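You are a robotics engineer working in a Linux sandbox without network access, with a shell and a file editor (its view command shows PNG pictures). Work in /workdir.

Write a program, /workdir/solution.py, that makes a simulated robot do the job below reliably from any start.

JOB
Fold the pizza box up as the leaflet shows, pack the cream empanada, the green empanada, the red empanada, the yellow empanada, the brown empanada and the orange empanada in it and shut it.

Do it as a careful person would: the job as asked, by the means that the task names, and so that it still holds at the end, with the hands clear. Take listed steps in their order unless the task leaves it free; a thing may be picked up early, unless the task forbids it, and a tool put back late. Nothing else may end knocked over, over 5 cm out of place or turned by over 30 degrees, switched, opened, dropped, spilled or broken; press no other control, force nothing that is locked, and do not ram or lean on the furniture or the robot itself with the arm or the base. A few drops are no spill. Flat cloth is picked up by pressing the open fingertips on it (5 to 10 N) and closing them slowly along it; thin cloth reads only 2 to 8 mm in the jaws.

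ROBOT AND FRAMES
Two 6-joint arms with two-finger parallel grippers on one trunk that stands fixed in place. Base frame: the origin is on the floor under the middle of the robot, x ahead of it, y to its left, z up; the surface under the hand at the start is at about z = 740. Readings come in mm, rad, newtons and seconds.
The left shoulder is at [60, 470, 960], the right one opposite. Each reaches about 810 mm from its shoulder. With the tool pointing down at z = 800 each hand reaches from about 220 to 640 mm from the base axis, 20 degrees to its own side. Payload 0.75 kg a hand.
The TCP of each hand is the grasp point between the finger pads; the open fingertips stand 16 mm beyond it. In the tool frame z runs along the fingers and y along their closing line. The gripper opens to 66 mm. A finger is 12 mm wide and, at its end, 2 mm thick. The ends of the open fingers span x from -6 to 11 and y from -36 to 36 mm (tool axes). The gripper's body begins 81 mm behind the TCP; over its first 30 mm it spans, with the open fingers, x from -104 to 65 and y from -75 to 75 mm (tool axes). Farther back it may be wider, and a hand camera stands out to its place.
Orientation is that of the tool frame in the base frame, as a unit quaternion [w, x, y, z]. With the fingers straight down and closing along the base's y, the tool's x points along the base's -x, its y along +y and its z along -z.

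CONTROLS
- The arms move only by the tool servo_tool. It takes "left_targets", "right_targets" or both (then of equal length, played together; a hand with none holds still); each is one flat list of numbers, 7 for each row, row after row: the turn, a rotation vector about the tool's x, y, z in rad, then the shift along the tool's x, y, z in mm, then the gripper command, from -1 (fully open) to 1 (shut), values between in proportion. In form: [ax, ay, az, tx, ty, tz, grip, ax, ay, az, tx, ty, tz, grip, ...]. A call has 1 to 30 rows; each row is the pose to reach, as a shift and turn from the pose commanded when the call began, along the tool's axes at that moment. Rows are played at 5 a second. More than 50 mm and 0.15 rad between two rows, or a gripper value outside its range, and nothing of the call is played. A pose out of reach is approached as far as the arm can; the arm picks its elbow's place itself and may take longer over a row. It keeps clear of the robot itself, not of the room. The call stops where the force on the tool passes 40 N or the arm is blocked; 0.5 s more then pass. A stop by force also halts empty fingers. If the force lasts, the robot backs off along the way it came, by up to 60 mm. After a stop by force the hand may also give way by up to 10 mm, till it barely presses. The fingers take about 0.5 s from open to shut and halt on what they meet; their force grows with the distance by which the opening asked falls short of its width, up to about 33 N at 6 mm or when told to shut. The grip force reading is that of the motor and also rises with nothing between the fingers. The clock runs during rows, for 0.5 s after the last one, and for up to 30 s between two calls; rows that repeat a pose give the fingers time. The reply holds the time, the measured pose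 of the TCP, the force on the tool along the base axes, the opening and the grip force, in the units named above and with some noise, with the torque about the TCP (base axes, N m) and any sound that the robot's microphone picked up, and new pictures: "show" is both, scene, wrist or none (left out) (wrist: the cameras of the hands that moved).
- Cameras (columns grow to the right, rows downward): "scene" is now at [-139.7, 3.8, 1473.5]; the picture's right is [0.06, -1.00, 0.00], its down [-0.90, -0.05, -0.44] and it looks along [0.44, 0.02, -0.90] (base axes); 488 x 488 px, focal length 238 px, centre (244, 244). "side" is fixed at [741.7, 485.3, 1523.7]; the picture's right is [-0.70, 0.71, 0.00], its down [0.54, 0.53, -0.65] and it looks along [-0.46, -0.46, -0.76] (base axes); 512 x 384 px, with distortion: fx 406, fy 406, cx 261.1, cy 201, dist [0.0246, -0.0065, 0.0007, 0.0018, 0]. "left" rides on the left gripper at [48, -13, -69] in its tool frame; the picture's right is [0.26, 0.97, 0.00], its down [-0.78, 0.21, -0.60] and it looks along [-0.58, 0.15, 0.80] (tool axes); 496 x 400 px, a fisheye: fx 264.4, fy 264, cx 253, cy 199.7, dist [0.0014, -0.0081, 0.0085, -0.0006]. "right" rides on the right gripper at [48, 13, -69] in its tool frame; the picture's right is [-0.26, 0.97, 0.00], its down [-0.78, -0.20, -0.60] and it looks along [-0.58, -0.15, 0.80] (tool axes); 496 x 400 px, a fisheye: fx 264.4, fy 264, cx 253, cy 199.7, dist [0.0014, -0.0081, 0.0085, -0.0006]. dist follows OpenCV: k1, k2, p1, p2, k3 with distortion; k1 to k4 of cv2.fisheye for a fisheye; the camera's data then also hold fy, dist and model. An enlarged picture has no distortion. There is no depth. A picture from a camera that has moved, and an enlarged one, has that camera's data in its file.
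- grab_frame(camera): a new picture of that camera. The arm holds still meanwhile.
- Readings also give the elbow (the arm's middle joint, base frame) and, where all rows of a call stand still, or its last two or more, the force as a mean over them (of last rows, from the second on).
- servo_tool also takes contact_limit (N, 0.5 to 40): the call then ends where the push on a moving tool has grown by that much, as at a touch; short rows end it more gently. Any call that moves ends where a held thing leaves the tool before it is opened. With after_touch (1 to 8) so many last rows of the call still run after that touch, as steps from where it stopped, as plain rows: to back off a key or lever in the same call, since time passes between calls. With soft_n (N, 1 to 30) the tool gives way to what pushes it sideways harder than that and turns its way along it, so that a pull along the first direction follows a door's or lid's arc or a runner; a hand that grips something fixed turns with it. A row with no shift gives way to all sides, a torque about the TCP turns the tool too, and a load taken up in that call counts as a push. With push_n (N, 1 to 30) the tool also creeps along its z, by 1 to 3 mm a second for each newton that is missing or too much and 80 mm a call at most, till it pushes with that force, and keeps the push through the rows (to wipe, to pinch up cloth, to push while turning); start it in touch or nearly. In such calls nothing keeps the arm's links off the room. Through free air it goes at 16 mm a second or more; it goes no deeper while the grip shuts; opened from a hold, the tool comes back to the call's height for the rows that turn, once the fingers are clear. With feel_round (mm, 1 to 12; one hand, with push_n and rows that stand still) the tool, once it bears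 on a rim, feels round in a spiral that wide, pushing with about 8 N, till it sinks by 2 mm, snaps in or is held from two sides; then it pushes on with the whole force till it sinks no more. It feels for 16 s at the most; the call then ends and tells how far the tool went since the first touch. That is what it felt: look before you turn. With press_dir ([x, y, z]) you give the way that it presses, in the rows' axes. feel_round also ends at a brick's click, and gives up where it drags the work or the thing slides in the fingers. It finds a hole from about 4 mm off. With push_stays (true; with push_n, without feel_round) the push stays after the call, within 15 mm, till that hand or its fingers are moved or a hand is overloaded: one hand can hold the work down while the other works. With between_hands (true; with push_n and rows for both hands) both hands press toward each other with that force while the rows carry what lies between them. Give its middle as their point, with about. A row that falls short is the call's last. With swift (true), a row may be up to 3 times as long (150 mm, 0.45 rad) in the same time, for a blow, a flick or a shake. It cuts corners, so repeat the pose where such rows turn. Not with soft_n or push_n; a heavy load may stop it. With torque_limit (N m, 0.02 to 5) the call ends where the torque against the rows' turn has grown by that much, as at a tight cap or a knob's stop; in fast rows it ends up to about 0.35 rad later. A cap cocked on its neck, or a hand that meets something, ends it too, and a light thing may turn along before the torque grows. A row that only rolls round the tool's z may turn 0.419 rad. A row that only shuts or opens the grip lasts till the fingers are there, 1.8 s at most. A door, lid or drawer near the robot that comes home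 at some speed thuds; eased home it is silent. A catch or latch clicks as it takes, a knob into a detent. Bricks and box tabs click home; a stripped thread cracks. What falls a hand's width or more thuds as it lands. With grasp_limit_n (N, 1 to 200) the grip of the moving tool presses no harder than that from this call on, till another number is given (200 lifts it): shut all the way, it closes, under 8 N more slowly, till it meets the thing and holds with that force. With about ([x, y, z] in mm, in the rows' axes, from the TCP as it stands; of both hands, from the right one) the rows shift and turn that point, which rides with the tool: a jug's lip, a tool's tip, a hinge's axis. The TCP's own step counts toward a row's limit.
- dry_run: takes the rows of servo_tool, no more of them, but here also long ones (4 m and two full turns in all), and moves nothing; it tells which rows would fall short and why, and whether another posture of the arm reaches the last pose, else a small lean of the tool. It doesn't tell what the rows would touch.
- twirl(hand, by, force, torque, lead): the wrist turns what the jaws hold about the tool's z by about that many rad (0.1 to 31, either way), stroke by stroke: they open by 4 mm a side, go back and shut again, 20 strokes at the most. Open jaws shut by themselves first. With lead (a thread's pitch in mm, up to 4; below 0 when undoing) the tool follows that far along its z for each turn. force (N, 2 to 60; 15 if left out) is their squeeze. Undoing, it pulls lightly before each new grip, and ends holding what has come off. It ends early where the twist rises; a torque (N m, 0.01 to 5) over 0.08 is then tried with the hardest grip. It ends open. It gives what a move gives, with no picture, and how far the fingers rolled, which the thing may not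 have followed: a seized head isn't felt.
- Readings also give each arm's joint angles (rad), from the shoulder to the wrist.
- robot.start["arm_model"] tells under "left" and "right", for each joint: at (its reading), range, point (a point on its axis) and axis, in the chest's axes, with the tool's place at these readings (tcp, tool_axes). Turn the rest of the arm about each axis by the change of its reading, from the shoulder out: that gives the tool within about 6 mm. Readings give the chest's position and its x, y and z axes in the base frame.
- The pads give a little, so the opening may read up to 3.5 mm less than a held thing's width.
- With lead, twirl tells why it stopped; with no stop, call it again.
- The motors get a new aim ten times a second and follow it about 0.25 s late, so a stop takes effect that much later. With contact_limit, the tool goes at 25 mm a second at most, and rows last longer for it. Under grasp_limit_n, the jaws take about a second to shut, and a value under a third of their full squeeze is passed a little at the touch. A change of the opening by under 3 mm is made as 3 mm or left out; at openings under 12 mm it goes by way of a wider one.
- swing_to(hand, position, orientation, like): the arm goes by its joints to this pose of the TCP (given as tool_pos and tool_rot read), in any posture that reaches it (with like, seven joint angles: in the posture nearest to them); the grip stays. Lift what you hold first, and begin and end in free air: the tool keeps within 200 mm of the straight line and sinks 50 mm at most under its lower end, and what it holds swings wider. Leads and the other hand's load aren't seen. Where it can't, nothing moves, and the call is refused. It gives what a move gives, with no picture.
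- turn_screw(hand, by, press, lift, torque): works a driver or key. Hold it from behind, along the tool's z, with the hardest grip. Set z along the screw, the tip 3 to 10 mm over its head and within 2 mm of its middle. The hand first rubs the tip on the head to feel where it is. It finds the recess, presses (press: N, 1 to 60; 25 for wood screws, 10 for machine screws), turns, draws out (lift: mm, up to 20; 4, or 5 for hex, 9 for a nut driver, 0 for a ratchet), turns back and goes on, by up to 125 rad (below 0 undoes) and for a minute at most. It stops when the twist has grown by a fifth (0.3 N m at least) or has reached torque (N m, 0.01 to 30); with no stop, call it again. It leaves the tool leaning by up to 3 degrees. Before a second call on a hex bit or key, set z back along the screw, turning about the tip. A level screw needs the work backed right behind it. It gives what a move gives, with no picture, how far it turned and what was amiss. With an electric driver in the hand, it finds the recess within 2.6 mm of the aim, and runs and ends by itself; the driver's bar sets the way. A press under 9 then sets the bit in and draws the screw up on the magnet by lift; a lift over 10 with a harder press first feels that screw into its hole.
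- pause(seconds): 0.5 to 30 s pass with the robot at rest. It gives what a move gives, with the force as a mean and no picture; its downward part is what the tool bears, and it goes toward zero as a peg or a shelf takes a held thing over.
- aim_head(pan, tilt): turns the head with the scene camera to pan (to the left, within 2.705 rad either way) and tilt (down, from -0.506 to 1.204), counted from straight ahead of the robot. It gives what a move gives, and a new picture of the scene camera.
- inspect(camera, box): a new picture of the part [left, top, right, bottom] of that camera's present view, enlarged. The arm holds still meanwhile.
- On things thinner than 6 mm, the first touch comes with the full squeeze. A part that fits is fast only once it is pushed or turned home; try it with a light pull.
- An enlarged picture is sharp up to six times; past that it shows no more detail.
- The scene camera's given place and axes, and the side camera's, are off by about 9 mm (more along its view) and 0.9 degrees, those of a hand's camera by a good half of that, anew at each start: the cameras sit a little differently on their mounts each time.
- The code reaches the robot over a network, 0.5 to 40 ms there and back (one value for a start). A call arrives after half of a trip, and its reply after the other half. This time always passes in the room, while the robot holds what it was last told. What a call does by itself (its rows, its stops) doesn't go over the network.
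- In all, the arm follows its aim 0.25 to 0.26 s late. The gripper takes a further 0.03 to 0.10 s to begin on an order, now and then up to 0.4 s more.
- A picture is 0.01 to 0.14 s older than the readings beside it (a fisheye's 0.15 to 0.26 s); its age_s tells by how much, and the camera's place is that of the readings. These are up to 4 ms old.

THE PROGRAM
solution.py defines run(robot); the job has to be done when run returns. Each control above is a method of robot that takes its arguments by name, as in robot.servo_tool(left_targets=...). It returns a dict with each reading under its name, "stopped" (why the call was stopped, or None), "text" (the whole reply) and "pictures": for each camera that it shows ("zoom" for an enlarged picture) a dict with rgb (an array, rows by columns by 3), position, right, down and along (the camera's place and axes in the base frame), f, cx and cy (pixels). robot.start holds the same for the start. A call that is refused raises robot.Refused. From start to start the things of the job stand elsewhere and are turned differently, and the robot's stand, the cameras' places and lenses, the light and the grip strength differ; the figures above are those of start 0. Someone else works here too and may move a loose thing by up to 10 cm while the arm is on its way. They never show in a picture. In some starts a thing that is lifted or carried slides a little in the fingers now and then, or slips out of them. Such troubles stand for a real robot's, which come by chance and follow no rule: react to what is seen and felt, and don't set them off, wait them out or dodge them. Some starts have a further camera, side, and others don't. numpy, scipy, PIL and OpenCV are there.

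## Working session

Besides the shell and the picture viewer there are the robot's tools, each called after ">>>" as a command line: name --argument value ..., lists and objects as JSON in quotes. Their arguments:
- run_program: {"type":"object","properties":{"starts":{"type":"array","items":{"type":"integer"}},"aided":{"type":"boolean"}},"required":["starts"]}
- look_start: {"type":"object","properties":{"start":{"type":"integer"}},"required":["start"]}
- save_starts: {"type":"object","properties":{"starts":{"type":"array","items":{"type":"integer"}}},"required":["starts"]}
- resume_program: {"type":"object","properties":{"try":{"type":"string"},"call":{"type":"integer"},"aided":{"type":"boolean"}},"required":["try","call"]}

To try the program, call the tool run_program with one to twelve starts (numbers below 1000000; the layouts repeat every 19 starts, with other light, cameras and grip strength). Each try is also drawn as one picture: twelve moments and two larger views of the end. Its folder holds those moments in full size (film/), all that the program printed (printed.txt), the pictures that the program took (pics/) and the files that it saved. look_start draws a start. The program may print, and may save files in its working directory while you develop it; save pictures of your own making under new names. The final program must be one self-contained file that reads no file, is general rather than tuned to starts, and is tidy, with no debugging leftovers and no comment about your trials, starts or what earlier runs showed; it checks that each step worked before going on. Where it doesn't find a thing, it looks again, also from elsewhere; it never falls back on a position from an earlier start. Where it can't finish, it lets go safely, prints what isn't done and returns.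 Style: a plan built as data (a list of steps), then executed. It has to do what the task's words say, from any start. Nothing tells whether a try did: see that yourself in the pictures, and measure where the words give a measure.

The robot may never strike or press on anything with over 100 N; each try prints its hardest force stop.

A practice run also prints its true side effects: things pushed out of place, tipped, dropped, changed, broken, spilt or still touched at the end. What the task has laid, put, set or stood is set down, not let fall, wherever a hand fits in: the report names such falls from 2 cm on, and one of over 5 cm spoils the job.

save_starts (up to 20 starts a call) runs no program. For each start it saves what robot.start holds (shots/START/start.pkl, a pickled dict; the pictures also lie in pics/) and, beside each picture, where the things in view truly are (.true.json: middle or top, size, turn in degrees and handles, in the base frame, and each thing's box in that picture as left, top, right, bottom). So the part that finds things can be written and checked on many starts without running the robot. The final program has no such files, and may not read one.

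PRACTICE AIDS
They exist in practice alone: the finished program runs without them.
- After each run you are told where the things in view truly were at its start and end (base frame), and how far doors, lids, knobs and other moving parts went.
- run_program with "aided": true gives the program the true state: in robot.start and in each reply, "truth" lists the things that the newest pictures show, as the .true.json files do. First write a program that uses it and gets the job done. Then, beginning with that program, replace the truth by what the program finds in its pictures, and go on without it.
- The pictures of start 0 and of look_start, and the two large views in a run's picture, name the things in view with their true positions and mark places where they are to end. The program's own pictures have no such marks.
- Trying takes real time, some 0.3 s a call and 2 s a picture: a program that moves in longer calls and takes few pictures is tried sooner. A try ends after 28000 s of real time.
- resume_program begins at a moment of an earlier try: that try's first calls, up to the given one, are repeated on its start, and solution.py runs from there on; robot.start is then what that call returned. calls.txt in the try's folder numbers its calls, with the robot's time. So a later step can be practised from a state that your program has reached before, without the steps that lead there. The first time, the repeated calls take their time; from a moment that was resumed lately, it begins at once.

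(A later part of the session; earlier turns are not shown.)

```bash
cd /workdir; cat src/c_box.py
```

```text
# ---------------------------------------------------------------- the box as it is known

FRONT, MIDDLE, BACK = vec(0, 106.6, 0), vec(0, -90, 0), vec(0, -106.6, -CARD / 2)


class Head:
    """The scene camera, kept on the work."""

    def __init__(self, rig):
        self.rig, self.Q, self.shift = rig, np.eye(3), np.zeros(3)
        rig.call('aim_head', pan=-.3, tilt=.9)
        self.whole()

    def whole(self):
        self.picture = self.rig.call('grab_frame', camera='scene')['pictures']['scene']
        return View(self.picture, self.shift, self.Q)

    def zoom(self, place, radius):
        view = View(self.picture, self.shift, self.Q)
        half = radius * self.picture['f'] / ((place - view.p) @ view.R[:, 2])
        at = np.clip(view.pixels(place), half, len(view.rgb) - half)
        reply = self.rig.call('inspect', camera='scene', box=[int(v) for v in (*at - half, *at + half)])
        return View(reply['pictures']['zoom'], self.shift, self.Q)

    def correct(self, sketch, site):
        """Puts the camera's place right, given where the blank that it saw truly lies."""
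        Q = site.axes @ sketch.B.T
        self.Q, self.shift = Q @ self.Q, Q @ (self.shift - sketch.c) + site.origin


class Box:
    """Where the blank lies and how its creases stand. doubts holds the range of each crease that has to be measured anew."""

    def __init__(self, rig):
        self.rig, self.head, self.table = rig, Head(rig), None
        self.site, self.angles, self.doubts = Site(vec(400, -280, TABLE + CARD)), dict.fromkeys(PANELS, 0), {}
        self.empanadas, self.vacant = {}, []

    def site_for(self, arm):
        return Site(self.site.origin + arm.error[:3], self.site.axes, expr(arm.error[3:]))

    def fit(self, view, c, B, pivot, spread, count=1200):
        unknown = [name for name, (low, high) in self.doubts.items() if high - low > 24]
        loose = {name: 2.5 for name, angle in self.angles.items() if angle > 5 and name not in unknown}
        return fit_blank(view, c, B, self.angles, pivot, spread, loose, unknown, count)

    def track(self, at=MIDDLE, radius=340, spread=(14, 14, .5, .2, .2, 3.5)):
        """Follows the box with the scene camera; returns the sketch that fits, if one does."""
        place = self.site.world(at)
        sketch = self.fit(self.head.zoom(place, radius), self.site.origin, self.site.axes, place, spread, 2400)
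        if sketch.match() < .48:
            return None
        self.site = Site(vec(*sketch.c[:2], TABLE + CARD), rz(bearing(sketch.B[:, 0])))
        return sketch

    def search(self):
        """Takes the hands out of the way and looks for the box all over the table."""
        for arm in self.rig.arms:
            arm.park()
        place = self.site.world(MIDDLE)
        sketch = self.table and self.track()
        for radius, turned in ((520, 60), (420, 60), (640, 120)):
            if not sketch:
                view = self.head.zoom(place, radius)
                best = max((self.fit(view, place - rz(yaw) @ MIDDLE, rz(yaw), place, (90, 130, .1, .05, .05, 5), 6000)
                            for yaw in range(-turned, turned + 1, 12)), key=lambda fit: (fit.c[0] > PLATFORM_X, fit.merit()))
                self.site = Site(best.c, best.B)
                sketch = self.track() if self.table else self.track(spread=(8, 8, 12, .7, .7, 2))
        if not sketch:
            raise Stuck('the box is not to be seen')
        self.measure(sketch, keep_doubts=True)
        return sketch

    def look(self, arm, spread=(5, 5, 3, 1.3, 1.3, 1), least=.42):
        """Learns from this hand's camera how far its reading is off; returns the sketch that fits, if one does."""
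        view, tip, error = arm.view(), arm.now().tip(), arm.likely_error()
        tilt, spread = expr(error[3:]), spread if arm.errors else (16, 16, 8, 3, 3, 3.5)
        sketch = self.fit(view, tip + tilt @ (self.site.origin + error[:3] - tip), tilt @ self.site.axes, tip, spread, 200 * spread[0])
        if sketch.match() < least:
            return None
        origin = tip - self.site.axes @ ((tip - sketch.c) @ sketch.B)
        arm.note_error(np.r_[origin - self.site.origin, logr(sketch.B @ self.site.axes.T)])
        return sketch

    def measure(self, *sketches, keep_doubts=False):
        """Gives each doubtful crease the angle that fits these pictures best."""
        found, names = {}, [name for name in PANELS if name in self.doubts]
        for i, name in enumerate(names):
            tried = np.arange(self.doubts[name][0], self.doubts[name][1] + 1, 2)
            merits = [sum(Sketch(k.view, k.c, k.B, {**k.angles, **found, name: angle}, names[i + 1:]).merit() for k in sketches)
                      for angle in tried]
            weights = np.exp(np.array(merits) - max(merits)) * (np.abs(tried - tried[np.argmax(merits)]) < 7)
            found[name] = np.average(tried, weights=weights)
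        self.angles.update(found)
        self.doubts = self.doubts if keep_doubts else {}
        self.rig.overhead = TABLE + max(150, self.outline()[:, 2].max() + 75)

    def glance(self, at, radius):
        """Measures the doubtful creases with the scene camera alone, while the hands stay at their work."""
        sketch = self.track(at, radius)
        if not sketch:
            raise Stuck('the box is not where it was')
        self.measure(sketch, keep_doubts=True)
        return self.angles

    def doubt(self, name, down, up):
        self.doubts[name] = (self.angles[name] - down, self.angles[name] + up)

    def outline(self):
        return folded_pieces(panel_frames(self.angles))[0][::4]

    def sight(self, arm, at, R, posture=None, high=170):
        """Finds the box from above a place on it, with the tool turned as it will work there; returns that hand's site."""
        for back, higher in ((50, 0), (60, 10), (100, 40)):
            place = vec(*at, high + higher) + R[:, 0] * (1, 1, 0) * back
            arm.travel(self.site_for(arm).pose(place, R, OPEN), posture)
            far = self.track(vec(0, np.clip(at[1], -240, 30), 0), 240)
            near = self.look(arm, (8, 8, 4, 1.5, 1.5, 1.5), .42 if far else .54)
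            if near:
                self.measure(*filter(None, (far, near)))
                return self.site_for(arm)
            if not far:
                break
        raise Stuck('the box is not where it was')


def survey(box):
    """Finds the flat blank, sets the scene camera right by it and by the right hand's view of it, and maps the table."""
    arm, sketch = box.rig.right, box.search()
    ray = sketch.c - sketch.view.p
    box.site.origin = sketch.c + ray * (TABLE + CARD - sketch.c[2]) / ray[2]
    box.head.correct(sketch, box.site)
    box.sight(arm, MIDDLE[:2], DOWN)
    shift = arm.errors.pop()[1] * (1, 1, 0, 0, 0, 0)
    box.site.origin, box.head.shift = box.site.origin + shift[:3], box.head.shift + shift[:3]
    arm.note_error(arm.error - shift)
    arm.park()
    box.table = Table(box.head.whole(), box.site.origin)


# ---------------------------------------------------------------- sliding the box to where a step has room and reach

# Places on the blank: to which the right hand must get, where the left one works, into which the work shoves the card,
# and under which there must be table. stretch is what each mm of the left arm's stretching counts, and nearest is how
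# close to its shoulder the right hand can work.
Need = collections.namedtuple('Need', 'right left clear firm stretch nearest', defaults=[(), (), (), .08, 240])


def placed(places, points):
    """Where these points of the blank lie for each of its places (x, y, turn)."""
    (x, y, yaw), (u, v) = places.T[..., None], np.array(points, float).T[:2]
    return np.stack([x + u * cosd(yaw) - v * sind(yaw), y + u * sind(yaw) + v * cosd(yaw)], -1)


def strain(box, places, need, spare=0):
    """How badly each place suits the hands, in mm of room or reach that are lacking."""
    tips = placed(places, need.right)
    reach = norm(tips - box.rig.right.points[0][:2])
    lacks = [16 - box.table.room(tips, True), 226 - tips[..., 0], reach - 565, need.nearest - reach]
    lacks += [-box.table.room(placed(places, need.clear), True)] if need.clear else []
    lacks += [4 - box.table.room(placed(places, need.firm))] if need.firm else []
    total = sum(np.maximum(lack.max(1) + spare, 0) for lack in lacks)
    if need.left:
        tips = placed(places, need.left)
        reach = norm(placed(places, need.left + vec(0, 160)) - box.rig.left.points[0][:2]).max(1)
        total += (np.maximum(spare - box.table.room(tips, True).min(1), 0) + np.maximum(reach - 500, 0) * need.stretch
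                  + np.maximum(reach - 545, 0) / 6 + np.maximum(np.abs(places[:, 2]) - 12 + spare / 2, 0))
    return total


def crowding(box, places, spare=0):
    """How far, in each place, the box would run into other things or hang over the table's edge."""
    lacks = [3 - box.table.room(placed(places, box.outline()), True), 50 - box.table.room(placed(places, [(0, 0), (0, -200)]))]
    return sum(np.maximum(lack.max(1) + spare, 0) for lack in lacks)


def drag(box, to, press=14):
    """Presses on the card and slides it, unturned, till its origin is at this place."""
    arm = box.rig.right
    shoulder = arm.points[0][:2]

    def awkward(at):
        ends = box.site.world(at)[:2] + [(0, 0), to - box.site.origin[:2]]
        return np.abs(norm(ends - shoulder) - 390).max() + 3 * max(290 - ends[:, 0].min(), 0)
    start = min((vec(u, v, 0) for u in (0, -35, 35) for v in (-50, 0, 30)), key=awkward)
    site = box.sight(arm, start[:2], DOWN)
    here, yaw = box.site.origin[:2], bearing(box.site.axes[:, 0])

    def scraping(via):
        places = np.r_[np.linspace(here, via, 6), np.linspace(via, to, 6)]
        return crowding(box, np.c_[places, [yaw] * 12], 5).max() + (norm(via - here) + norm(to - via)) / 20
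    via = min(((here + to) / 2, vec(here[0], to[1]), vec(to[0], here[1])), key=scraping)
    middle, end = (start + box.site.local(vec(*at, TABLE + CARD)) for at in (via, to))
    arm.go(site.pose(start + Z * 20, DOWN, 10), free=True)
    down = Z * site.local(arm.touch(site.pose(start + Z * 8, DOWN, 10)).tip())[2]
    arm.go(*(site.pose(at + down, DOWN, 10, force=(unit(b - a + Z / 99) * .36 - Z) * press) for a, b in ((start, middle), (middle, end)) for at in (a, b)),
           site.pose(end + down, DOWN, 10), site.pose(end + Z * 20, DOWN, 10), step=12)
    arm.go(site.pose(end + Z * 150, DOWN, 10), free=True)
    box.site = box.site.sub(end - start)
    if not box.track():
        box.search()


def swivel(box, wall, yaw):
    """Pinches a standing side wall and turns the box about the middle of its floor."""
    arm, (_, place, way, _) = box.rig.right, PANELS[wall]

    def pose(site, roll, up, w, by=0):
        angle = box.angles[wall]
        return site.sub((0, 0, 0), by).sub((place[0], -30, 0), way).pose(
            (up * cosd(angle), 0, up * sind(angle)), ry(87 - angle) @ rz(roll) @ DOWN, w, jaw=0 if w == CARD else w)
    turns = np.linspace(0, yaw - bearing(box.site.axes[:, 0]), 7)
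    (_, posture), roll = max(((arm.ease([pose(box.site, roll, 20, CARD, by) for by in turns]), roll) for roll in (90, -90)),
                             key=lambda choice: choice[0][0])
    site = box.sight(arm, (place[0] - 20 * cosd(way), -30), rz(way + roll) @ DOWN, posture)
    arm.go(pose(site, roll, 70, 36), pose(site, roll, 22, 30), free=True)
    arm.go(pose(site, roll, 22, CARD), rows=4)
    arm.go(*(pose(site, roll, 22, CARD, by) for by in turns), turn_step=3)
    arm.go(*(pose(site, roll, up, 30, turns[-1]) for up in (22, 70)), rows=3, free=True)
    box.site = box.site.sub((0, 0, 0), turns[-1])
    arm.go(Pose(box.site.world((0, 0, 170)), arm.goal.R, OPEN), free=True)
    if not box.track():
        box.search()


def arrange(box, needs):
    """Brings the box to where the first of these needs is met, and as many as may be of those that follow."""
    walls = [name for name in ('far side', 'near side') if box.angles[name] > 55]
    spots = grid(np.arange(260, 580, 8), np.arange(-540, -30, 8), 0).reshape(-1, 3)
    for _ in range(7):
        here = vec(*box.site.origin[:2], bearing(box.site.axes[:, 0]))
        places = np.concatenate([spots + Z * yaw for yaw in (here[2], *(range(-24, 25, 4) if walls else ()))])
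        way = norm((places - here)[:, :2]) / 120 + (places[:, 2] != here[2]) + np.abs(places[:, 2]) / 20
        later = sum(np.minimum(strain(box, places, need, 4), 30) * .05 * .7 ** i for i, need in enumerate(needs[1:4]))
        lack = sum(weight * (strain(box, places, needs[0], spare) + crowding(box, places, spare)) for spare, weight in ((0, .7), (8, .2)))
        goal = places[(lack + way + later).argmin()]
        both = np.array([here, goal])
        now, then = strain(box, both, needs[0]) + crowding(box, both)
        if now < then + 3 or (norm(goal - here) < 9 and goal[2] == here[2]):
            return
        if abs(goal[2] - here[2]) > 3:
            def trouble(wall):
                need = Need([(PANELS[wall][1][0] * 1.45, -30)])
                return norm((spots - here)[:, :2]) / 4 + sum(strain(box, spots + Z * yaw, need) + crowding(box, spots + Z * yaw)
                                                             for yaw in np.linspace(here[2], goal[2], 3))
            wall = min(walls, key=lambda name: trouble(name).min())
            goal[:2] = spots[trouble(wall).argmin(), :2]
            if norm((goal - here)[:2]) < 16:
                swivel(box, wall, goal[2])
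                continue
        drag(box, goal[:2])
    raise Stuck('the box could not be slid into reach')
```

```bash
cd /workdir; cat src/d_fold.py
```

```text
# ---------------------------------------------------------------- raising a flap that lies on the table

# name: the crease, the panel whose edge the finger works on, and a point of that edge
FLAPS = {
    'far back ear': ('far back ear', 'far back ear', (128, -158)),
    'far corner': ('far side', 'far back ear', (148, -138)),
    'far side': ('far side', 'far side', (149, -20)),
    'near front ear': ('near front ear', 'near front ear', (-128, 163)),
    'near corner': ('near side', 'near front ear', (-148, 140)),
    'near side': ('near side', 'near side', (-149, 45)),
    'inner': ('inner', 'inner', (0, 207.3)),
    'far wing': ('far wing', 'far wing', (137, -295)),
    'near wing': ('near wing', 'near wing', (-137, -295)),
}


class Flap:
    """Folds with one hand: one fingertip holds the card down inside the crease, the other works on the flap's edge."""

    def __init__(self, box, name):
        self.box, self.arm, self.name = box, box.rig.right, name
        self.crease, self.panel, self.edge = FLAPS[name]
        self.way, self.raised = PANELS[self.crease][2], 200 * sind(box.angles['back']) * ('wing' in name)
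        self.locate()
        self.home, choices = None, []
        for self.inner, self.cant in itertools.product((1, -1), (9, -9, 20, -20)):
            poses = [self.pose(0, lean, 46) for lean in range(-8, 49, 7)]
            ease, posture = self.arm.ease(poses)
            choices.append((min(ease, .45) + .01 * ease - .003 * abs(self.cant) - .2 * (not poses[0].clears_platform()),
                            self.inner, self.cant, posture))
        ease, self.inner, self.cant, self.posture = max(choices, key=first)
        if ease < -.3:
            raise Stuck(f'the {name} is out of reach')

    def locate(self):
        """Finds the place on the crease that lies across from the edge's point; returns the angle at which that point stands."""
        (R, t), way = panel_frames({**self.box.angles, 'back': 0, 'lid': 0})[self.panel], rz(self.way)
        edge = R @ vec(*self.edge, -CARD / 2) + t
        out, _, rise = (edge - vec(*PANELS[self.crease][1], -CARD / 2)) @ way
        self.place, self.width = (edge - out * way[:, 0])[:2], np.hypot(out, rise)
        self.site = self.at_crease()
        return bearing((out, rise))

    def at_crease(self):
        return self.box.site_for(self.arm).sub((*self.place, 0), self.way)

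    def attitude(self, lean):
        """The tool is canted and skewed a little so that the lowest corner of the outer finger leads."""
        return ry(-lean) @ rz(-9 * np.sign(self.cant)) @ rx(self.cant) @ rz(90 * self.inner) @ DOWN

    def pose(self, inside, lean, w, press=0, pull=0, moment=0, jaw=None, z=0):
        return self.site.pose((-inside, 0, z + 5 * abs(sind(self.cant))), self.attitude(lean), w, self.inner,
                              (-pull, 0, -press), (0, -moment, 0), jaw)

    def sight(self):
        """Returns the angle at which the flap's edge stands."""
        self.box.sight(self.arm, self.place, rz(self.way) @ self.attitude(0), self.posture, 170 + self.raised / 2)
        angle = self.locate()
        self.home = self.box.site.origin if self.home is None else self.home
        return angle

    def hover(self, inside, z):
        self.arm.go(self.pose(inside, 0, OPEN, z=z + self.raised), free=True)
        if not self.box.look(self.arm, (3, 3, 2, .7, .7, .5), .32):
            raise Stuck('the box is not where it was')
        self.site = self.at_crease()

    def settle(self, pose=None):
        self.arm.settle(self.site, self.inner, pose)

    def land(self, inside, lean):
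        self.arm.go(self.pose(inside, lean, OPEN, z=7), free=True)
        self.arm.stick = .5
        self.press_down(inside, lean, OPEN)

    def press_down(self, inside, lean, w):
        for z in range(0, -18, -3):
            self.arm.go(self.pose(inside, lean, w, 13, z=z), step=5)
            if self.arm.force()[2] > 8:
                break
        self.settle(self.pose(inside, lean, w, 13))

    def lean(self):
        across = (self.arm.now().R[:, 1] * -self.inner) @ self.site.tilt @ self.site.axes
        return bearing(across[::2]) - bearing((self.attitude(0)[:, 1] * -self.inner)[::2])

    def share(self):
        """The part of the hand's push that the inner fingertip bears."""
        force, moment = self.arm.force() @ self.site.axes, self.arm.read('moment') @ self.site.axes
        return .5 + (1000 * moment[1] + TIP[2] * force[0]) / max(force[2], 10) / self.arm.now().w

    def catch(self, inside):
        """Slides the outer fingertip over the table till it pushes the blank, then sets the inner one down; returns the lean."""
        arm = self.arm

        def sliding(out, lean=-8, z=0, press=0, pull=0):
            return self.pose(inside - out, lean, OPEN, press, pull, -press * OPEN / 1000, z=z - CARD - OPEN * sind(lean))
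        arm.go(sliding(9, z=7), free=True)
        arm.stick = .5
        for z in range(0, -18, -3):
            arm.go(sliding(9, z=z, press=8), step=5)
            if arm.force()[2] > 6:
                break
        self.site.origin[2] += arm.now().p[2] - sliding(9).p[2]
        arm.go(sliding(9, press=7, pull=5), sliding(-6, press=7, pull=5), step=4)
        self.settle(sliding(-6, press=7))
        self.log = 'c'  # DEV
        arm.go(sliding(-6, -6.5, press=16), rows=2)
        for lean in np.arange(-5, 3, .7):
            arm.go(self.pose(inside + 6, lean, OPEN, 30, moment=-.8), rows=2)
            if self.share() > .45:
                break
        self.log += ' %.1f:%.2f' % (lean, self.share())  # DEV
        self.settle(self.pose(inside, lean, OPEN, 30, moment=-.8))
        return lean

    def stroke(self, angle):
        """Pinches the flap's edge and rolls the hand inward, so that the edge is carried up on the pad.

        A stiff crease needs more push on the edge than one fingertip's friction gives, so the blank is dragged along as well."""
        arm, n = self.arm, self.width
        rise, inside = n * sind(angle), OPEN - n * cosd(angle)
        push, grip, dragged = (20, 10, 4) if self.name.endswith(' ear') else (26, 14, 13) if angle > 8 else (29, 15, 17)

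        def span(roll):
            return inside * cosd(roll) + np.sqrt(max(n * n - (rise + inside * sind(roll)) ** 2, 1)) - 2 * sind(roll)

        def rolled(roll, squeeze=14):
            w = span(roll) + slack
            return self.pose(inside + min(roll, dragged), level + roll, w, press, min(2 * roll, .7 * dragged),
                             min(dragged / 20 - .4, roll / 5 - .8), w - squeeze)
        self.hover(inside - 9, 25 + rise)
        level = self.catch(inside)
        press, done, slack = 30, 0, -1
        arm.go(rolled(0, 5), rows=4, grasp_limit_n=min(grip, 11))
        self.log += ' w%.0f g%.0f F%.0f,%.0f' % (arm.now().w, arm.grip(), *(arm.force() @ self.site.axes)[::2])  # DEV
        for roll in (4, 10, 19, 30, 44)[:4 if 'corner' in self.name else 5]:
            force = (arm.force() - arm.rub() + arm.rub(rolled(done), rolled(roll))) @ self.site.axes
            press += np.clip(push - 2 * (roll > 25) - force[2], -8, 7 if done < 5 else 3)
            slack = arm.now().w - span(done)
            stopped = arm.go(*map(rolled, np.linspace(done + .3, roll, 3)), jaw_step=70, slips=0, grasp_limit_n=min(grip, 9 + roll if roll < 25 else 11))
            self.log += ' |%.0f w%.0f g%.0f F%.0f,%.0f' % (roll, arm.now().w - span(roll), arm.grip(), *(arm.force() @ self.site.axes)[::2])  # DEV
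            if stopped or arm.grip() < 3:
                break
            done = roll
        self.let_go(inside)

    def flatten(self, angle, end):
        """Closes the jaws over a flap that stands high enough to slide up the pad."""
        n = self.width
        inside = 60 - n * cosd(angle) - angle / 15
        flat = end > 170 and inside > n + 4.5
        inside = min(n + 7 * flat, inside)
        self.hover(inside, 16 + n * sind(angle))
        self.land(inside, 0)
        self.log = ''  # DEV
        self.press_over(inside, angle, min(end, 155 if flat else 120 + 52 * inside / n), flat)
        self.let_go(inside)

    def press_over(self, inside, angle, end, flat=False):
        """Closes the jaws and leans in, so that the outer pad lays the flap over; flat presses it right down."""
        arm, n, way = self.arm, self.width, []
        for fold in np.linspace(angle, end, 20):
            lean = max(np.clip((fold - 65) * .8, 0, 40), min(.6 * (fold - angle), 1.3 * (46 - angle), 20))
            on_edge = n * sind(fold - lean) > inside * sind(lean) and fold - lean < 90
            w = inside * cosd(lean) + n * cosd(fold - lean) if on_edge else 0
            w = min(max(w, inside * sind(fold) / sind(fold - lean) * (fold - lean > 45)), OPEN)
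            way.append((inside, lean, w - 3 * (fold < 80), 22, 8))
        for first_row in range(0, 20, 4):
            if arm.go(*(self.pose(*to) for to in way[first_row:first_row + 4]), grasp_limit_n=200):
                return
            self.log += ' %.0f,%.0f' % (*(arm.force() @ self.site.axes)[::2],)  # DEV
            self.settle()
        self.log = 'flatten to %.0f d%.0f w%.0f/%.0f g%.0f F' % (end, inside, arm.now().w, arm.goal.w, arm.grip()) + self.log  # DEV
        for lean in (25, 15, 5) if flat else ():
            arm.go(self.pose(inside, lean, 21, 24, 3))
        self.box.rig.call('pause', seconds=5)

    def let_go(self, inside):
        """Opens the jaws, slides the blank back to where it lay at first and lifts the hand."""
        arm, lean, w = self.arm, self.lean(), self.arm.now().w
        self.settle(self.pose(inside, lean, w, 7))
        arm.go(arm.goal, rows=2)
        arm.stick, lean = 1, max(lean, 25) if w < 30 else lean
        way = [self.pose(inside, lean, min(OPEN, w + 15), 10), self.pose(inside, 10, OPEN, 12)]
        self.site.origin = vec(*(self.at_crease().origin + self.home - self.box.site.origin)[:2], self.site.origin[2]) + 3 * self.site.axes[:, 0]
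        arm.go(*way, self.pose(inside, 6, OPEN, 12, -4), self.pose(inside, 0, OPEN, z=3),
               self.pose(inside, 0, OPEN, z=self.width + 15 + self.raised), step=18, jaw_step=7, turn_step=7, free=True, grasp_limit_n=200)


def fold(box, name, wanted, end=0):
    """Bends a flap over as far as the end angle, again and again till it stays at the wanted one."""
    flap = Flap(box, name)
    angle = flap.sight()
    for _ in range(6):
        if box.angles[flap.crease] > wanted:
            return
        low = angle < 22 or not end
        for crease in {flap.crease, flap.panel}:
            box.doubts[crease] = (max(box.angles[crease] - 20, 0), min(box.angles[crease] + (44 if low else 76), 115))
        if 'side' in name and not low:
            box.doubts.update({name.replace('side', ear): (-20, 40) for ear in ('front ear', 'back ear')})
        if low:
            flap.stroke(angle)
        else:
            flap.flatten(angle, end)
        before, angle = angle, flap.sight()
        log(name, flap.log, '=> %.0f' % angle, brief())  # DEV
        if before > wanted - 8 and end:
            end += 8
    if box.angles[flap.crease] <= wanted:
        raise Stuck(f'the {name} does not stay up')


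# ---------------------------------------------------------------- turning an ear in

class Ear:
    """One fingertip holds the floor down beside the side wall; the other sweeps the ear round its upright crease.

    The sweep and the way back are given as the direction from the one fingertip to the other, and the opening."""

    ANCHOR, CANTS = vec(83, 69, 0), (-13, 14)
    SWEEP = ((28, 66), (50, 66), (70, 66), (85, 60), (100, 50), (110, 39), (119, 28), (124, 18), (126, 9))
    BACK = ((115, 35), (92, 66))

    def __init__(self, box, name):
        self.box, self.arm, self.name, self.side = box, box.rig.right, name, PANELS[name][0]
        self.mirror = vec(1 if 'far' in name else -1, 1 if 'front' in name else -1, 1)
        self.anchor, self.site, choices = self.ANCHOR * self.mirror, box.site_for(self.arm), []
        for self.inner in (1, -1):
            ease, posture = self.arm.ease([self.pose(*to) for to in self.SWEEP])
            facing = self.attitude(30)[:, 0] @ (self.mirror * Y)
            choices.append((min(ease, .3) + .1 * facing, self.inner, posture))
        _, self.inner, self.posture = max(choices, key=first)

    def attitude(self, way, slant=1):
        """At first the sweeping finger's tip leads, lest the side wall be tipped in; at last the holding finger keeps off that wall."""
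        cant = -np.interp(way, (85, 120), self.CANTS) * self.mirror.prod()
        return rz(bearing(rz(way)[:, 0] * self.mirror)) @ ry(-6 * slant) @ rx(cant * slant) @ rz(90 * self.inner) @ DOWN

    def pose(self, way, w, press=0, z=0):
        R = self.attitude(way)
        return self.site.pose(self.anchor + Z * (z + 6 * abs(R[2, 0])), R, w, self.inner, (0, 0, -press))

    def sight(self):
        self.site = self.box.sight(self.arm, self.anchor[:2], self.attitude(60, 0), self.posture)
        return self.box.angles[self.name]

    def path(self, angle):
        return self.SWEEP[0 if angle < 15 else 1 if angle < 35 else 2:]

    def sweep(self, angle):
        arm, way = self.arm, self.path(angle)
        arm.go(self.pose(*way[0], z=70), free=True)
        if not self.box.look(arm):
            raise Stuck('the box is not where it was')
        self.site = self.box.site_for(arm)
        self.box.doubts[self.name] = (max(angle - 20, 0), 116)
        self.box.doubt(self.side, 8, 8)
        arm.go(self.pose(*way[0], z=7), free=True)
        for z in range(0, -15, -3):
            arm.go(self.pose(*way[0], 12, z), step=5)
            if arm.force()[2] > 8:
                break
        self.log = 'land'  # DEV
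        for part in filter(None, (way[:-7], way[-7:-6], way[-6:-4], way[-4:-2], way[-2:])):
            arm.settle(self.site, self.inner)
            arm.go(*(self.pose(*to, 23) for to in part), jaw_step=4.5, turn_step=4.5)
            self.log += ' %.0f%+.0f' % (arm.force()[2], -arm.rub()[2])  # DEV
        arm.settle(self.site, self.inner)
        arm.go(*(self.pose(*to, 15) for to in self.BACK), *(self.pose(*self.BACK[-1], z=z) for z in (4, 80)), jaw_step=8, free=True)


class Tuck(Ear):
    """Folds a turned-in ear flat against its wall; the holding fingertip stands beyond the ear's end."""

    ANCHOR, CANTS = vec(39, 86, 0), (0, 0)
    SWEEP = [(bearing(v), norm(v)) for v in (vec(62.4 - (39.5 + a / 27) * sind(a), 17.1 + (39.5 + a / 27) * cosd(a))
                                             for a in range(40, 161, 15))]
    BACK = SWEEP[7:3:-1]

    def path(self, angle):
        return self.SWEEP


def turn_in(box, method, name, wanted):
    ear = method(box, name)
    angle = ear.sight()
    for _ in range(3):
        if angle > wanted:
            return
        ear.sweep(angle)
        angle = ear.sight()
        log(name, ear.log, '=> %.0f' % angle)  # DEV
    if angle <= wanted:
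        raise Stuck(f'the {name} does not stay in')
```

```bash
cd /workdir; cat src/e_lock.py
```

```text
# ---------------------------------------------------------------- rolling the front wall over

FORK = 25


def on_panel(angles, name, v, z=-CARD):
    """Where a point of a panel's middle line gets to: how far out from the front crease and how high."""
    R, t = panel_frames(angles)[name]
    return (R @ vec(0, v, z) + t - FRONT)[1:]


class Helper:
    """The left hand at a place along the front wall. Its places are counted outward and upward from the wall's crease."""

    def __init__(self, box, along=-10, least_lean=46):
        self.box, self.arm, self.along = box, box.rig.left, along
        self.site, choices = box.site_for(self.arm).sub(FRONT), []
        for self.lean in range(least_lean, 60, 3):
            choices.append((min(self.arm.ease([self.pose(-14, z, 0) for z in (25, 70)])[0], .15) - self.lean / 400, self.lean))
        _, self.lean = max(choices)
        self.site = box.sight(self.arm, (along, 160), rx(-self.lean) @ DOWN, high=140).sub(FRONT)

    def pose(self, out, z, w=0, push=0, press=0, tipped=0, lean=0):
        Q, hinge, R = rx(tipped), BACK - FRONT, rx(-max(self.lean, lean, tipped and 36 + tipped / 2)) @ DOWN
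        return self.site.pose(hinge + Q @ (vec(self.along, out, z) - hinge), R, w, 1, Q @ vec(0, -push, -press))

    def tip(self):
        return self.site.local(self.arm.now().tip(1))

    def lift_wall(self):
        """Slides the lower fingertip up to the fold under the inner wall and carries that fold up."""
        def at_fold(angle, radius, push=0, lift=0):
            Q, R = rx(angle), rx(-min(self.lean, 42 + angle / 3)) @ DOWN
            return self.site.pose(Q @ (self.along, radius, -CARD), R, OPEN, 1, Q @ (0, -push, lift))
        self.arm.go(at_fold(0, 90).moved(Z * 110), at_fold(0, 115).moved(Z * 45), at_fold(0, 80).moved(Z * 9), free=True)
        if (self.arm.go(at_fold(0, 72), at_fold(0, 54, 12), step=5)
                or self.arm.go(*(at_fold(angle, 54, 14, lift) for angle, lift in ((3, 4), (10, 7), (20, 7), (32, 5))), step=4)):
            raise Stuck('the hands press too hard at the front wall')
        self.arm.go(*(at_fold(angle, radius, push, 4) for angle, radius, push in ((45, 54, 10), (60, 53, 7), (78, 51, 5))), step=6)
        self.arm.go(at_fold(65, 62), at_fold(50, 70), at_fold(40, 110), step=10, free=True)

    def steer(self, out, *to):
        """Shifts the hand till the wall stands just short of upright; any farther, and it wedges in between the sides."""
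        for _ in range(4):
            self.arm.go(self.pose(out, *to), step=3, rows=2, jaw_step=5)
            off = self.box.glance(vec(0, 50, 20), 180)['front'] - 87
            if -4 < off < 4.5:
                break
            out += np.clip(.7 * off, -7, 7)
        return out

    def hold(self):
        """The upper fingertip bears on the inner wall, which keeps the front wall up and the floor down."""
        w, gap = FORK / cosd(self.lean), FORK * sind(self.lean) / cosd(self.lean)
        self.arm.go(self.pose(85, 70, OPEN), self.pose(72, 12, OPEN), free=True)
        self.arm.go(self.pose(42, 14, OPEN), self.pose(25, 34, OPEN, 2.5), self.pose(7, 40, OPEN, 5), step=5)
        out = self.steer(5, 40, OPEN, 5)
        self.arm.go(self.pose(out, 66 - gap, w, 4), jaw_step=5)
        for z, push, press in ((56, 3, 6), (48, 2, 10), (44, 1, 14), (42, 1, 18)):
            if self.box.angles['inner'] < 96:
                out = self.steer(out, z - gap, w, push, press)

    def over_ridge(self):
        self.arm.go(self.pose(6, 20, 56), self.pose(30, 40, 56), self.pose(30, 75, 30), self.pose(-15, 62), free=True)
        self.arm.go(self.pose(-15, 46, 0, 1, 6), step=5)

    def press_ridge(self, force):
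        return self.arm.bear(self.pose(-15, min(self.tip()[2], 52), 0, force / 8, force), 37)

    def back_up(self):
        """Keeps the box from sliding, the hand lying low under the flap's way."""
        self.arm.go(*(self.pose(*to, lean=50) for to in ((40, 90), (30, 30), (4, 28))), free=True)

    def leave(self):
        now = self.arm.now()
        self.arm.go(*(Pose(now.p + self.site.axes @ by, now.R, now.w) for by in ((0, 0, 3), (0, 4, 9), (0, 50, 35), (-20, 110, 120))), free=True)


class Anchor:
    """The right hand's fingertips hold the blank down, the hand leaning away from the front wall."""

    def __init__(self, box, at):
        self.arm, self.at = box.rig.right, at
        self.site = box.sight(self.arm, at, DOWN)

    def pose(self, z, press=0):
        return self.site.pose((*self.at, z), rx(27) @ DOWN, 6, -1, (0, 0, -press))

    def press(self, force=28):
        self.arm.go(self.pose(80), self.pose(20), free=True)
        self.arm.bear(self.arm.touch(self.pose(8, force)))

    def lift(self):
        self.arm.go(self.pose(0), self.pose(12), step=3)
        self.arm.go(self.pose(100), free=True)


class Roll:
    """The right hand rolls the front wall over the ears and squeezes it till its tabs click into the floor."""

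    def __init__(self, box):
        self.rig, self.arm = box.rig, box.rig.right
        self.site = box.sight(self.arm, (60, -20), DOWN, high=130).sub(FRONT)

    def pose(self, out, z, w, press=0, pull=0, lean=0, jaw=None):
        return self.site.pose((64, out, z), rx(lean) @ ry(8) @ DOWN, w, -1, (0, pull, -press), jaw=jaw)

    def tip(self):
        return self.site.local(self.arm.now().tip(-1))

    def straddle(self, angles):
        """Comes down with one finger behind the front wall, while the other turns the inner wall down."""
        out, z = on_panel(angles, 'inner', 197)
        self.arm.go(self.pose(out, 90, 50), self.pose(out, z + 8, 50), step=15, free=True)
        self.arm.go(self.pose(out, z, 48, 8), step=4)
        for press in (10, 12, 15, 18, 22, 26, 26):
            z = min(self.tip()[2], 58) - 5
            if z > 19:
                out = -np.sqrt(39 ** 2 - (54 - z) ** 2)
                self.arm.go(self.pose(out, z, 6 - out + max(z - 40, 0), press, press / 8), rows=3)
        if self.tip()[2] > 36:
            raise Stuck('the inner wall does not go down')

    def pinch(self):
        """Holds the two walls together low down and lightly, since a hard squeeze would keep the ridge from flattening."""
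        self.arm.go(*(self.pose(3 - max(jaw, 10), 15, max(jaw, 10), 7, jaw=jaw) for jaw in (21, 16, 12, 7)), rows=3)
        self.rig.call('pause', seconds=1.5)
        if not 7.5 < self.arm.now().w < 18:
            raise Stuck('the fingers have missed the front wall')

    def squeeze(self, jaw, lean=0):
        """With a lean the pinch is rolled inward, which draws the inner wall down."""
        _, out, z = self.site.local(self.arm.now().tip())
        w = max(jaw, 10)
        self.arm.go(*(self.pose(out - w / 2, z - by / 3, w, 5, lean=by, jaw=jaw) for by in (0, lean, 0)), rows=4)

    def ease(self, w):
        _, out, z = self.site.local(self.arm.now().tip())
        self.arm.go(self.pose(out - w / 2 - 1, z, w), rows=4)

    def let_go(self):
        self.ease(16)
        self.ease(34)
        self.arm.go(self.pose(self.tip()[1], 70, 34), self.pose(-70, 130, OPEN), free=True)


def raise_front(box):
    if box.angles['front'] < 17:
        anchor = Anchor(box, (0, 10))
        anchor.press()
        helper = Helper(box, 0)
        box.doubts.update({'front': (0, 70), 'inner': (50, 90), 'far front ear': (50, 100), 'near front ear': (50, 100)})
        helper.lift_wall()
        helper.leave()
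        anchor.lift()
        box.sight(box.rig.right, (0, 60), DOWN)
    if box.angles['front'] < 17:
        raise Stuck('the front wall does not stay up')


def roll_over(box):
    rig = box.rig
    if box.angles['front'] < 80:
        rig.clicks, anchor = 0, Anchor(box, (-50, 0))
        anchor.press(22)
        helper = Helper(box, -55)
        box.angles.update({'front': 86, 'top': 4, 'far front ear': 90, 'near front ear': 90})
        box.doubts = {'front': (20, 104), 'inner': (55, 135)}
        helper.hold()
        anchor.lift()
    else:
        helper = Helper(box, -55)
    roll = Roll(box)
    box.doubts.update(front=(0, 96), top=(0, 90), inner=(50, 120))
    if box.angles['front'] < 76:
        raise Stuck('the front wall has fallen back')
    roll.straddle(box.angles)
    roll.pinch()
    helper.over_ridge()
    for force, jaw, lean in ((33, 13, 0), (35, 0, 12), (35, 13, 0), (36, 7, -6), (36, 15, 0)):
        if rig.clicks < 2:
            helper.press_ridge(force)
        if rig.clicks < 2:
            roll.squeeze(jaw, lean)
    roll.let_go()
    helper.leave()
    box.angles.update({name: 90 for name in PANELS if name in ('top', 'inner') or 'front' in name or 'side' in name})
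    box.doubts = {'front': (40, 92)}
    box.sight(rig.right, (0, 0), DOWN)
    if box.angles['front'] < 80 or not rig.clicks:
        box.doubts.update({'far side': (70, 90), 'near side': (70, 90), 'front': (0, 92), 'top': (0, 90), 'inner': (50, 120)})
        raise Stuck('the front wall has not locked')
    rig.left.park()


# ---------------------------------------------------------------- the back wall and the lid

def tip_tray(box):
    """Starts the back crease: the right hand holds the back wall down, the left swings the tray up and back."""
    anchor, helper, start = Anchor(box, (-10, -140)), Helper(box), max(box.angles['back'], 0)
    anchor.press()
    box.doubts.update(back=(0, 40))
    helper.arm.go(helper.pose(60, 70, 40, tipped=start), helper.pose(25, 30, 40, tipped=start), free=True)
    helper.arm.go(helper.pose(2, 30, 40, 8, tipped=start), step=5)
    tipped = [helper.pose(0, 30, 40, 9, tipped=angle) for angle in np.arange(start, 67 + start, 6)]
    while len(tipped) > 6 and helper.arm.ease(tipped)[0] < .08:
        tipped.pop()
    helper.arm.go(*tipped[1:], *tipped[-1:] * 8, *tipped[:4:-1], helper.pose(0, 30, 40, 3, tipped=24), step=10)
    anchor.lift()
    helper.arm.go(*(helper.pose(0, 30, 40, tipped=angle) for angle in (16, 8, 0)), helper.pose(40, 35, 40), step=6, free=True)
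    helper.leave()
    box.sight(box.rig.right, (0, -200), DOWN)
    if box.angles['back'] < 8:
        raise Stuck('the back crease has not given')


class Pinch:
    """The right hand takes a wing or the flap of the raised lid by its faces."""

    def __init__(self, box, name):
        self.box, self.arm, self.name, side = box, box.rig.right, name, np.sign(PANELS[name][1][0])
        self.edge, self.depth = (vec(137 * side, -310, -CARD / 2), -24 * side * X) if side else (vec(0, -398, -CARD / 2), 26 * Y)
        self.site, choices = box.site_for(self.arm), []
        for skew, flip in itertools.product((30, 22, 38), (0, 180 * side)):
            self.attitude = rz(skew * side) @ rx(90) @ DOWN @ rz(flip)
            poses = [self.pose(0, 60, 55), *(self.pose(angle, CARD) for angle in range(40, 121, 20))]
            ease, posture = self.arm.ease(poses)
            blocked = not all(pose.clears_platform() for pose in poses)
            choices.append((min(ease, .25) - abs(skew - 30) / 200 + .1 * poses[3].R[2, 0] - .3 * blocked, self.attitude, posture))
        ease, self.attitude, self.posture = max(choices, key=first)
        self.ease = ease  # DEV
        if ease < -.4:
            raise Stuck(f'the {name} is out of reach')

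    def sight(self):
        self.box.doubt('back', 6, 6)
        upright = self.pose(80, OPEN)
        R = turn(np.cross(upright.R[:, 2], -Z), np.degrees(np.arccos(-upright.R[2, 2])) / 2) @ upright.R
        self.site = self.box.sight(self.arm, (self.edge[0], -340), R, self.posture, 200)
        return self.box.angles[self.name]

    def pose(self, angle, w, off=0, back=None, press=0):
        """Over a low flap the hand is kept steeper than the card, so that it clears the table."""
        angles = {**self.box.angles, 'back': back or self.box.angles['back']}
        (R, t), (Q, _) = (panel_frames({**angles, self.name: fold})[self.name] for fold in (angle, max(angle, 38)))
        at = R @ self.edge + t + Q @ (self.depth - off * self.attitude[:, 2] + Z * max(38 - angle, 0) / 3)
        return self.site.pose(at, Q @ self.attitude, w, force=-press * Z, jaw=0 if w == CARD else w)

    def take(self):
        angle = self.box.angles[self.name]
        w = 60 if angle < 30 else 38
        self.arm.go(self.pose(angle, w, 55).moved(Z * 50), self.pose(angle, w, 55), free=True)
        self.arm.go(self.pose(angle, w), step=14, free=True)
        self.arm.go(*[self.pose(max(angle, 38), CARD)] * 2, rows=4)
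        if self.arm.now().w < .8:
            raise Stuck(f'the fingers have missed the {self.name}')

    def let_go(self, angle, back=None):
        self.arm.go(self.pose(angle, 26, 0, back), self.pose(angle, 26, 70, back), rows=3, free=True)

    def bend(self, end):
        self.take()
        self.log = 'w%.1f g%.0f' % (self.arm.now().w, self.arm.grip())  # DEV
        self.arm.go(*(self.pose(angle, CARD) for angle in np.linspace(max(self.box.angles[self.name], 38), end, 9)))
        self.log += ' to %.0f w%.1f g%.0f F%s' % (end, self.arm.now().w, self.arm.grip(), np.round(self.arm.force()))  # DEV
        self.arm.go(*(self.pose(angle, CARD) for angle in np.linspace(end, end / 2, 5)), turn_step=8)
        self.let_go(end / 2)

    def swing_lid(self):
        """Swings the lid up about the back crease and lays it down again."""
        angle = max(self.box.angles[self.name], 38)
        self.take()
        backs = (*np.linspace(self.box.angles['back'], 92, 10), *[92] * 8, *np.linspace(80, 30, 5))
        self.arm.go(*(self.pose(min(angle, 124 - back), CARD, 0, back, max(back - 50, 0) / 8) for back in backs), step=14)
        self.let_go(angle, 30)


def bend(box, name, wanted, end):
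    pinch = Pinch(box, name)
    angle = pinch.sight()
    for more in (0, 10, 20):
        if angle > wanted:
            return
        box.doubts[name] = (0, 90)
        pinch.bend(end + more)
        angle = pinch.sight()
        log(name, pinch.log, '=> %.0f' % angle, brief())  # DEV
    if angle <= wanted:
        raise Stuck(f'the {name} does not stay bent')


def raise_back(box):
    pinch = Pinch(box, 'flap')
    pinch.sight()
    box.doubts.update(back=(0, 60))
    pinch.swing_lid()
    box.search()
    box.doubts = {}
    if box.angles['back'] < 15:
        raise Stuck('the back wall does not stay up')


class Lid:
    """The right hand brings the lid over and holds it by its rear edge; the left one guides the flap in and presses it home."""

    # back wall, lid, how far along the lid the fingertip bears, the hand's lean, the opening
    RISE = ((30, 0, 175, 62), (55, 0, 165, 62), (78, 10, 145, 58), (88, 26, 118, 50, 15), (90, 45, 85, 35, 45))
    LOWER = ((90, 45, 50, 28, OPEN), (90, 60, 44, 30, OPEN), (90, 63, 48, 34, 58))

    def __init__(self, box):
        self.box, self.arm, self.helper, self.gap = box, box.rig.right, Helper(box, least_lean=31), 22
        self.site = box.sight(self.arm, (0, -60), rx(20) @ DOWN, high=max(170, box.rig.overhead - TABLE - 40))

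    def pose(self, back, lid, along, lean, w=0, off=0, press=0):
        out, z = on_panel({'back': back, 'lid': lid}, 'lid', -155 - along, -CARD - off)
        return self.site.pose(FRONT + (0, out, max(z, 6)), rx(lean) @ DOWN, w, 1, -press * Z)

    def bring_over(self):
        arm, low = self.arm, min(self.box.angles['back'] + self.box.angles['lid'] - 4, 16)
        beside = self.pose(low, 0, 290, 55, off=30)
        self.helper.back_up()
        arm.go(Pose((*beside.p[:2], arm.goal.p[2]), beside.R, 0), beside, self.pose(low, 0, 178, 60, off=34), turn_step=7, free=True)
        arm.go(*(self.pose(*to) for to in self.RISE), step=14)
        arm.go(*(self.pose(*to) for to in self.LOWER), step=5)
        self.measure(self.gap)

    def measure(self, expected):
        """Finds by how many degrees the lid gapes."""
        box = self.box
        box.angles.update(back=89, lid=91 - expected)
        box.doubts = {'back': (78, 92), 'lid': (44, 100), 'flap': (20, 110)}
        box.glance(vec(0, 0, 40), 200)
        self.gap, self.helper.site = 180 - box.angles['back'] - box.angles['lid'], box.site_for(self.helper.arm).sub(FRONT)

    def hold_at(self, gap):
        for _ in range(4):
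            if abs(self.gap - gap) > 2:
                by = np.clip(self.gap - gap, -12, 12)
                self.arm.go(self.arm.goal.moved(-Z * .85 * by), rows=3, step=2)
                self.measure(self.gap - by)
            if self.arm.force()[2] > 20:
                break
        return abs(self.gap - gap) < 5

    def bear_down(self, force):
        hold = self.arm.goal
        self.arm.bear(Pose((*hold.p[:2], self.arm.now().p[2]), hold.R, hold.w, self.pose(*self.LOWER[-1], press=force).load), rounds=2)

    def flap_edge(self):
        return on_panel(self.box.angles, 'flap', -398)

    def tuck(self):
        """The side of the left finger takes the flap's edge in over the ridge, and the edge slides down it as down a shoehorn."""
        helper = self.helper
        if not self.hold_at(20):
            raise Stuck('the lid does not come down')
        out, z = self.flap_edge()
        helper.arm.go(helper.pose(55, helper.tip()[2], lean=45), helper.pose(55, z), helper.pose(out + 8, z - 3), free=True)
        helper.arm.go(helper.pose(out - 10, z - 20, 0, 1), helper.pose(-17, 62, 0, 2), step=4)
        self.measure(self.gap - 3)
        helper.arm.go(helper.pose(-16, 46, 0, 1.5), step=4)
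        for force in (20, 26, 31):
            self.bear_down(force)
            self.measure(12)
            if self.gap < 12:
                break
        helper.arm.go(helper.pose(-14, 56, 0, 1.5), helper.pose(0, 60), helper.pose(40, 62), step=4, free=True)
        self.measure(2)
        return self.gap < 11 and self.flap_edge()[0] < 5

    def press_home(self):
        helper = self.helper
        helper.arm.go(helper.pose(20, 100), helper.pose(-30, 90), free=True)
        helper.arm.go(helper.pose(-30, 51), helper.pose(-30, 49, press=8), step=5)
        helper.arm.go(helper.pose(-30, 60), step=3)

    def leave(self):
        hold = self.arm.now()
        self.arm.go(*(hold.moved(self.site.axes @ by) for by in ((0, -8, 10), (0, -20, 50))), step=3)
        self.arm.go(hold.moved(self.site.axes @ (0, -120, 150)), free=True)
        self.helper.leave()


def shut(box):
    lid = Lid(box)
    try:
        lid.bring_over()
        if any(lid.tuck() for _ in range(3)):
            lid.press_home()
        lid.leave()
        lid.measure(0)
        view = box.head.zoom(box.site.origin, 200)
        if lid.gap > 3 or any(spot(view, colour, box.site.world(slot), 20)[0] > .33 for colour, slot in SLOTS.items()):
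            raise Stuck('the lid does not stay shut')
    except Stuck:
        box.angles.update(back=54, lid=54)
        box.doubts = {'back': (30, 92), 'lid': (30, 90), 'flap': (20, 100)}
        raise
```

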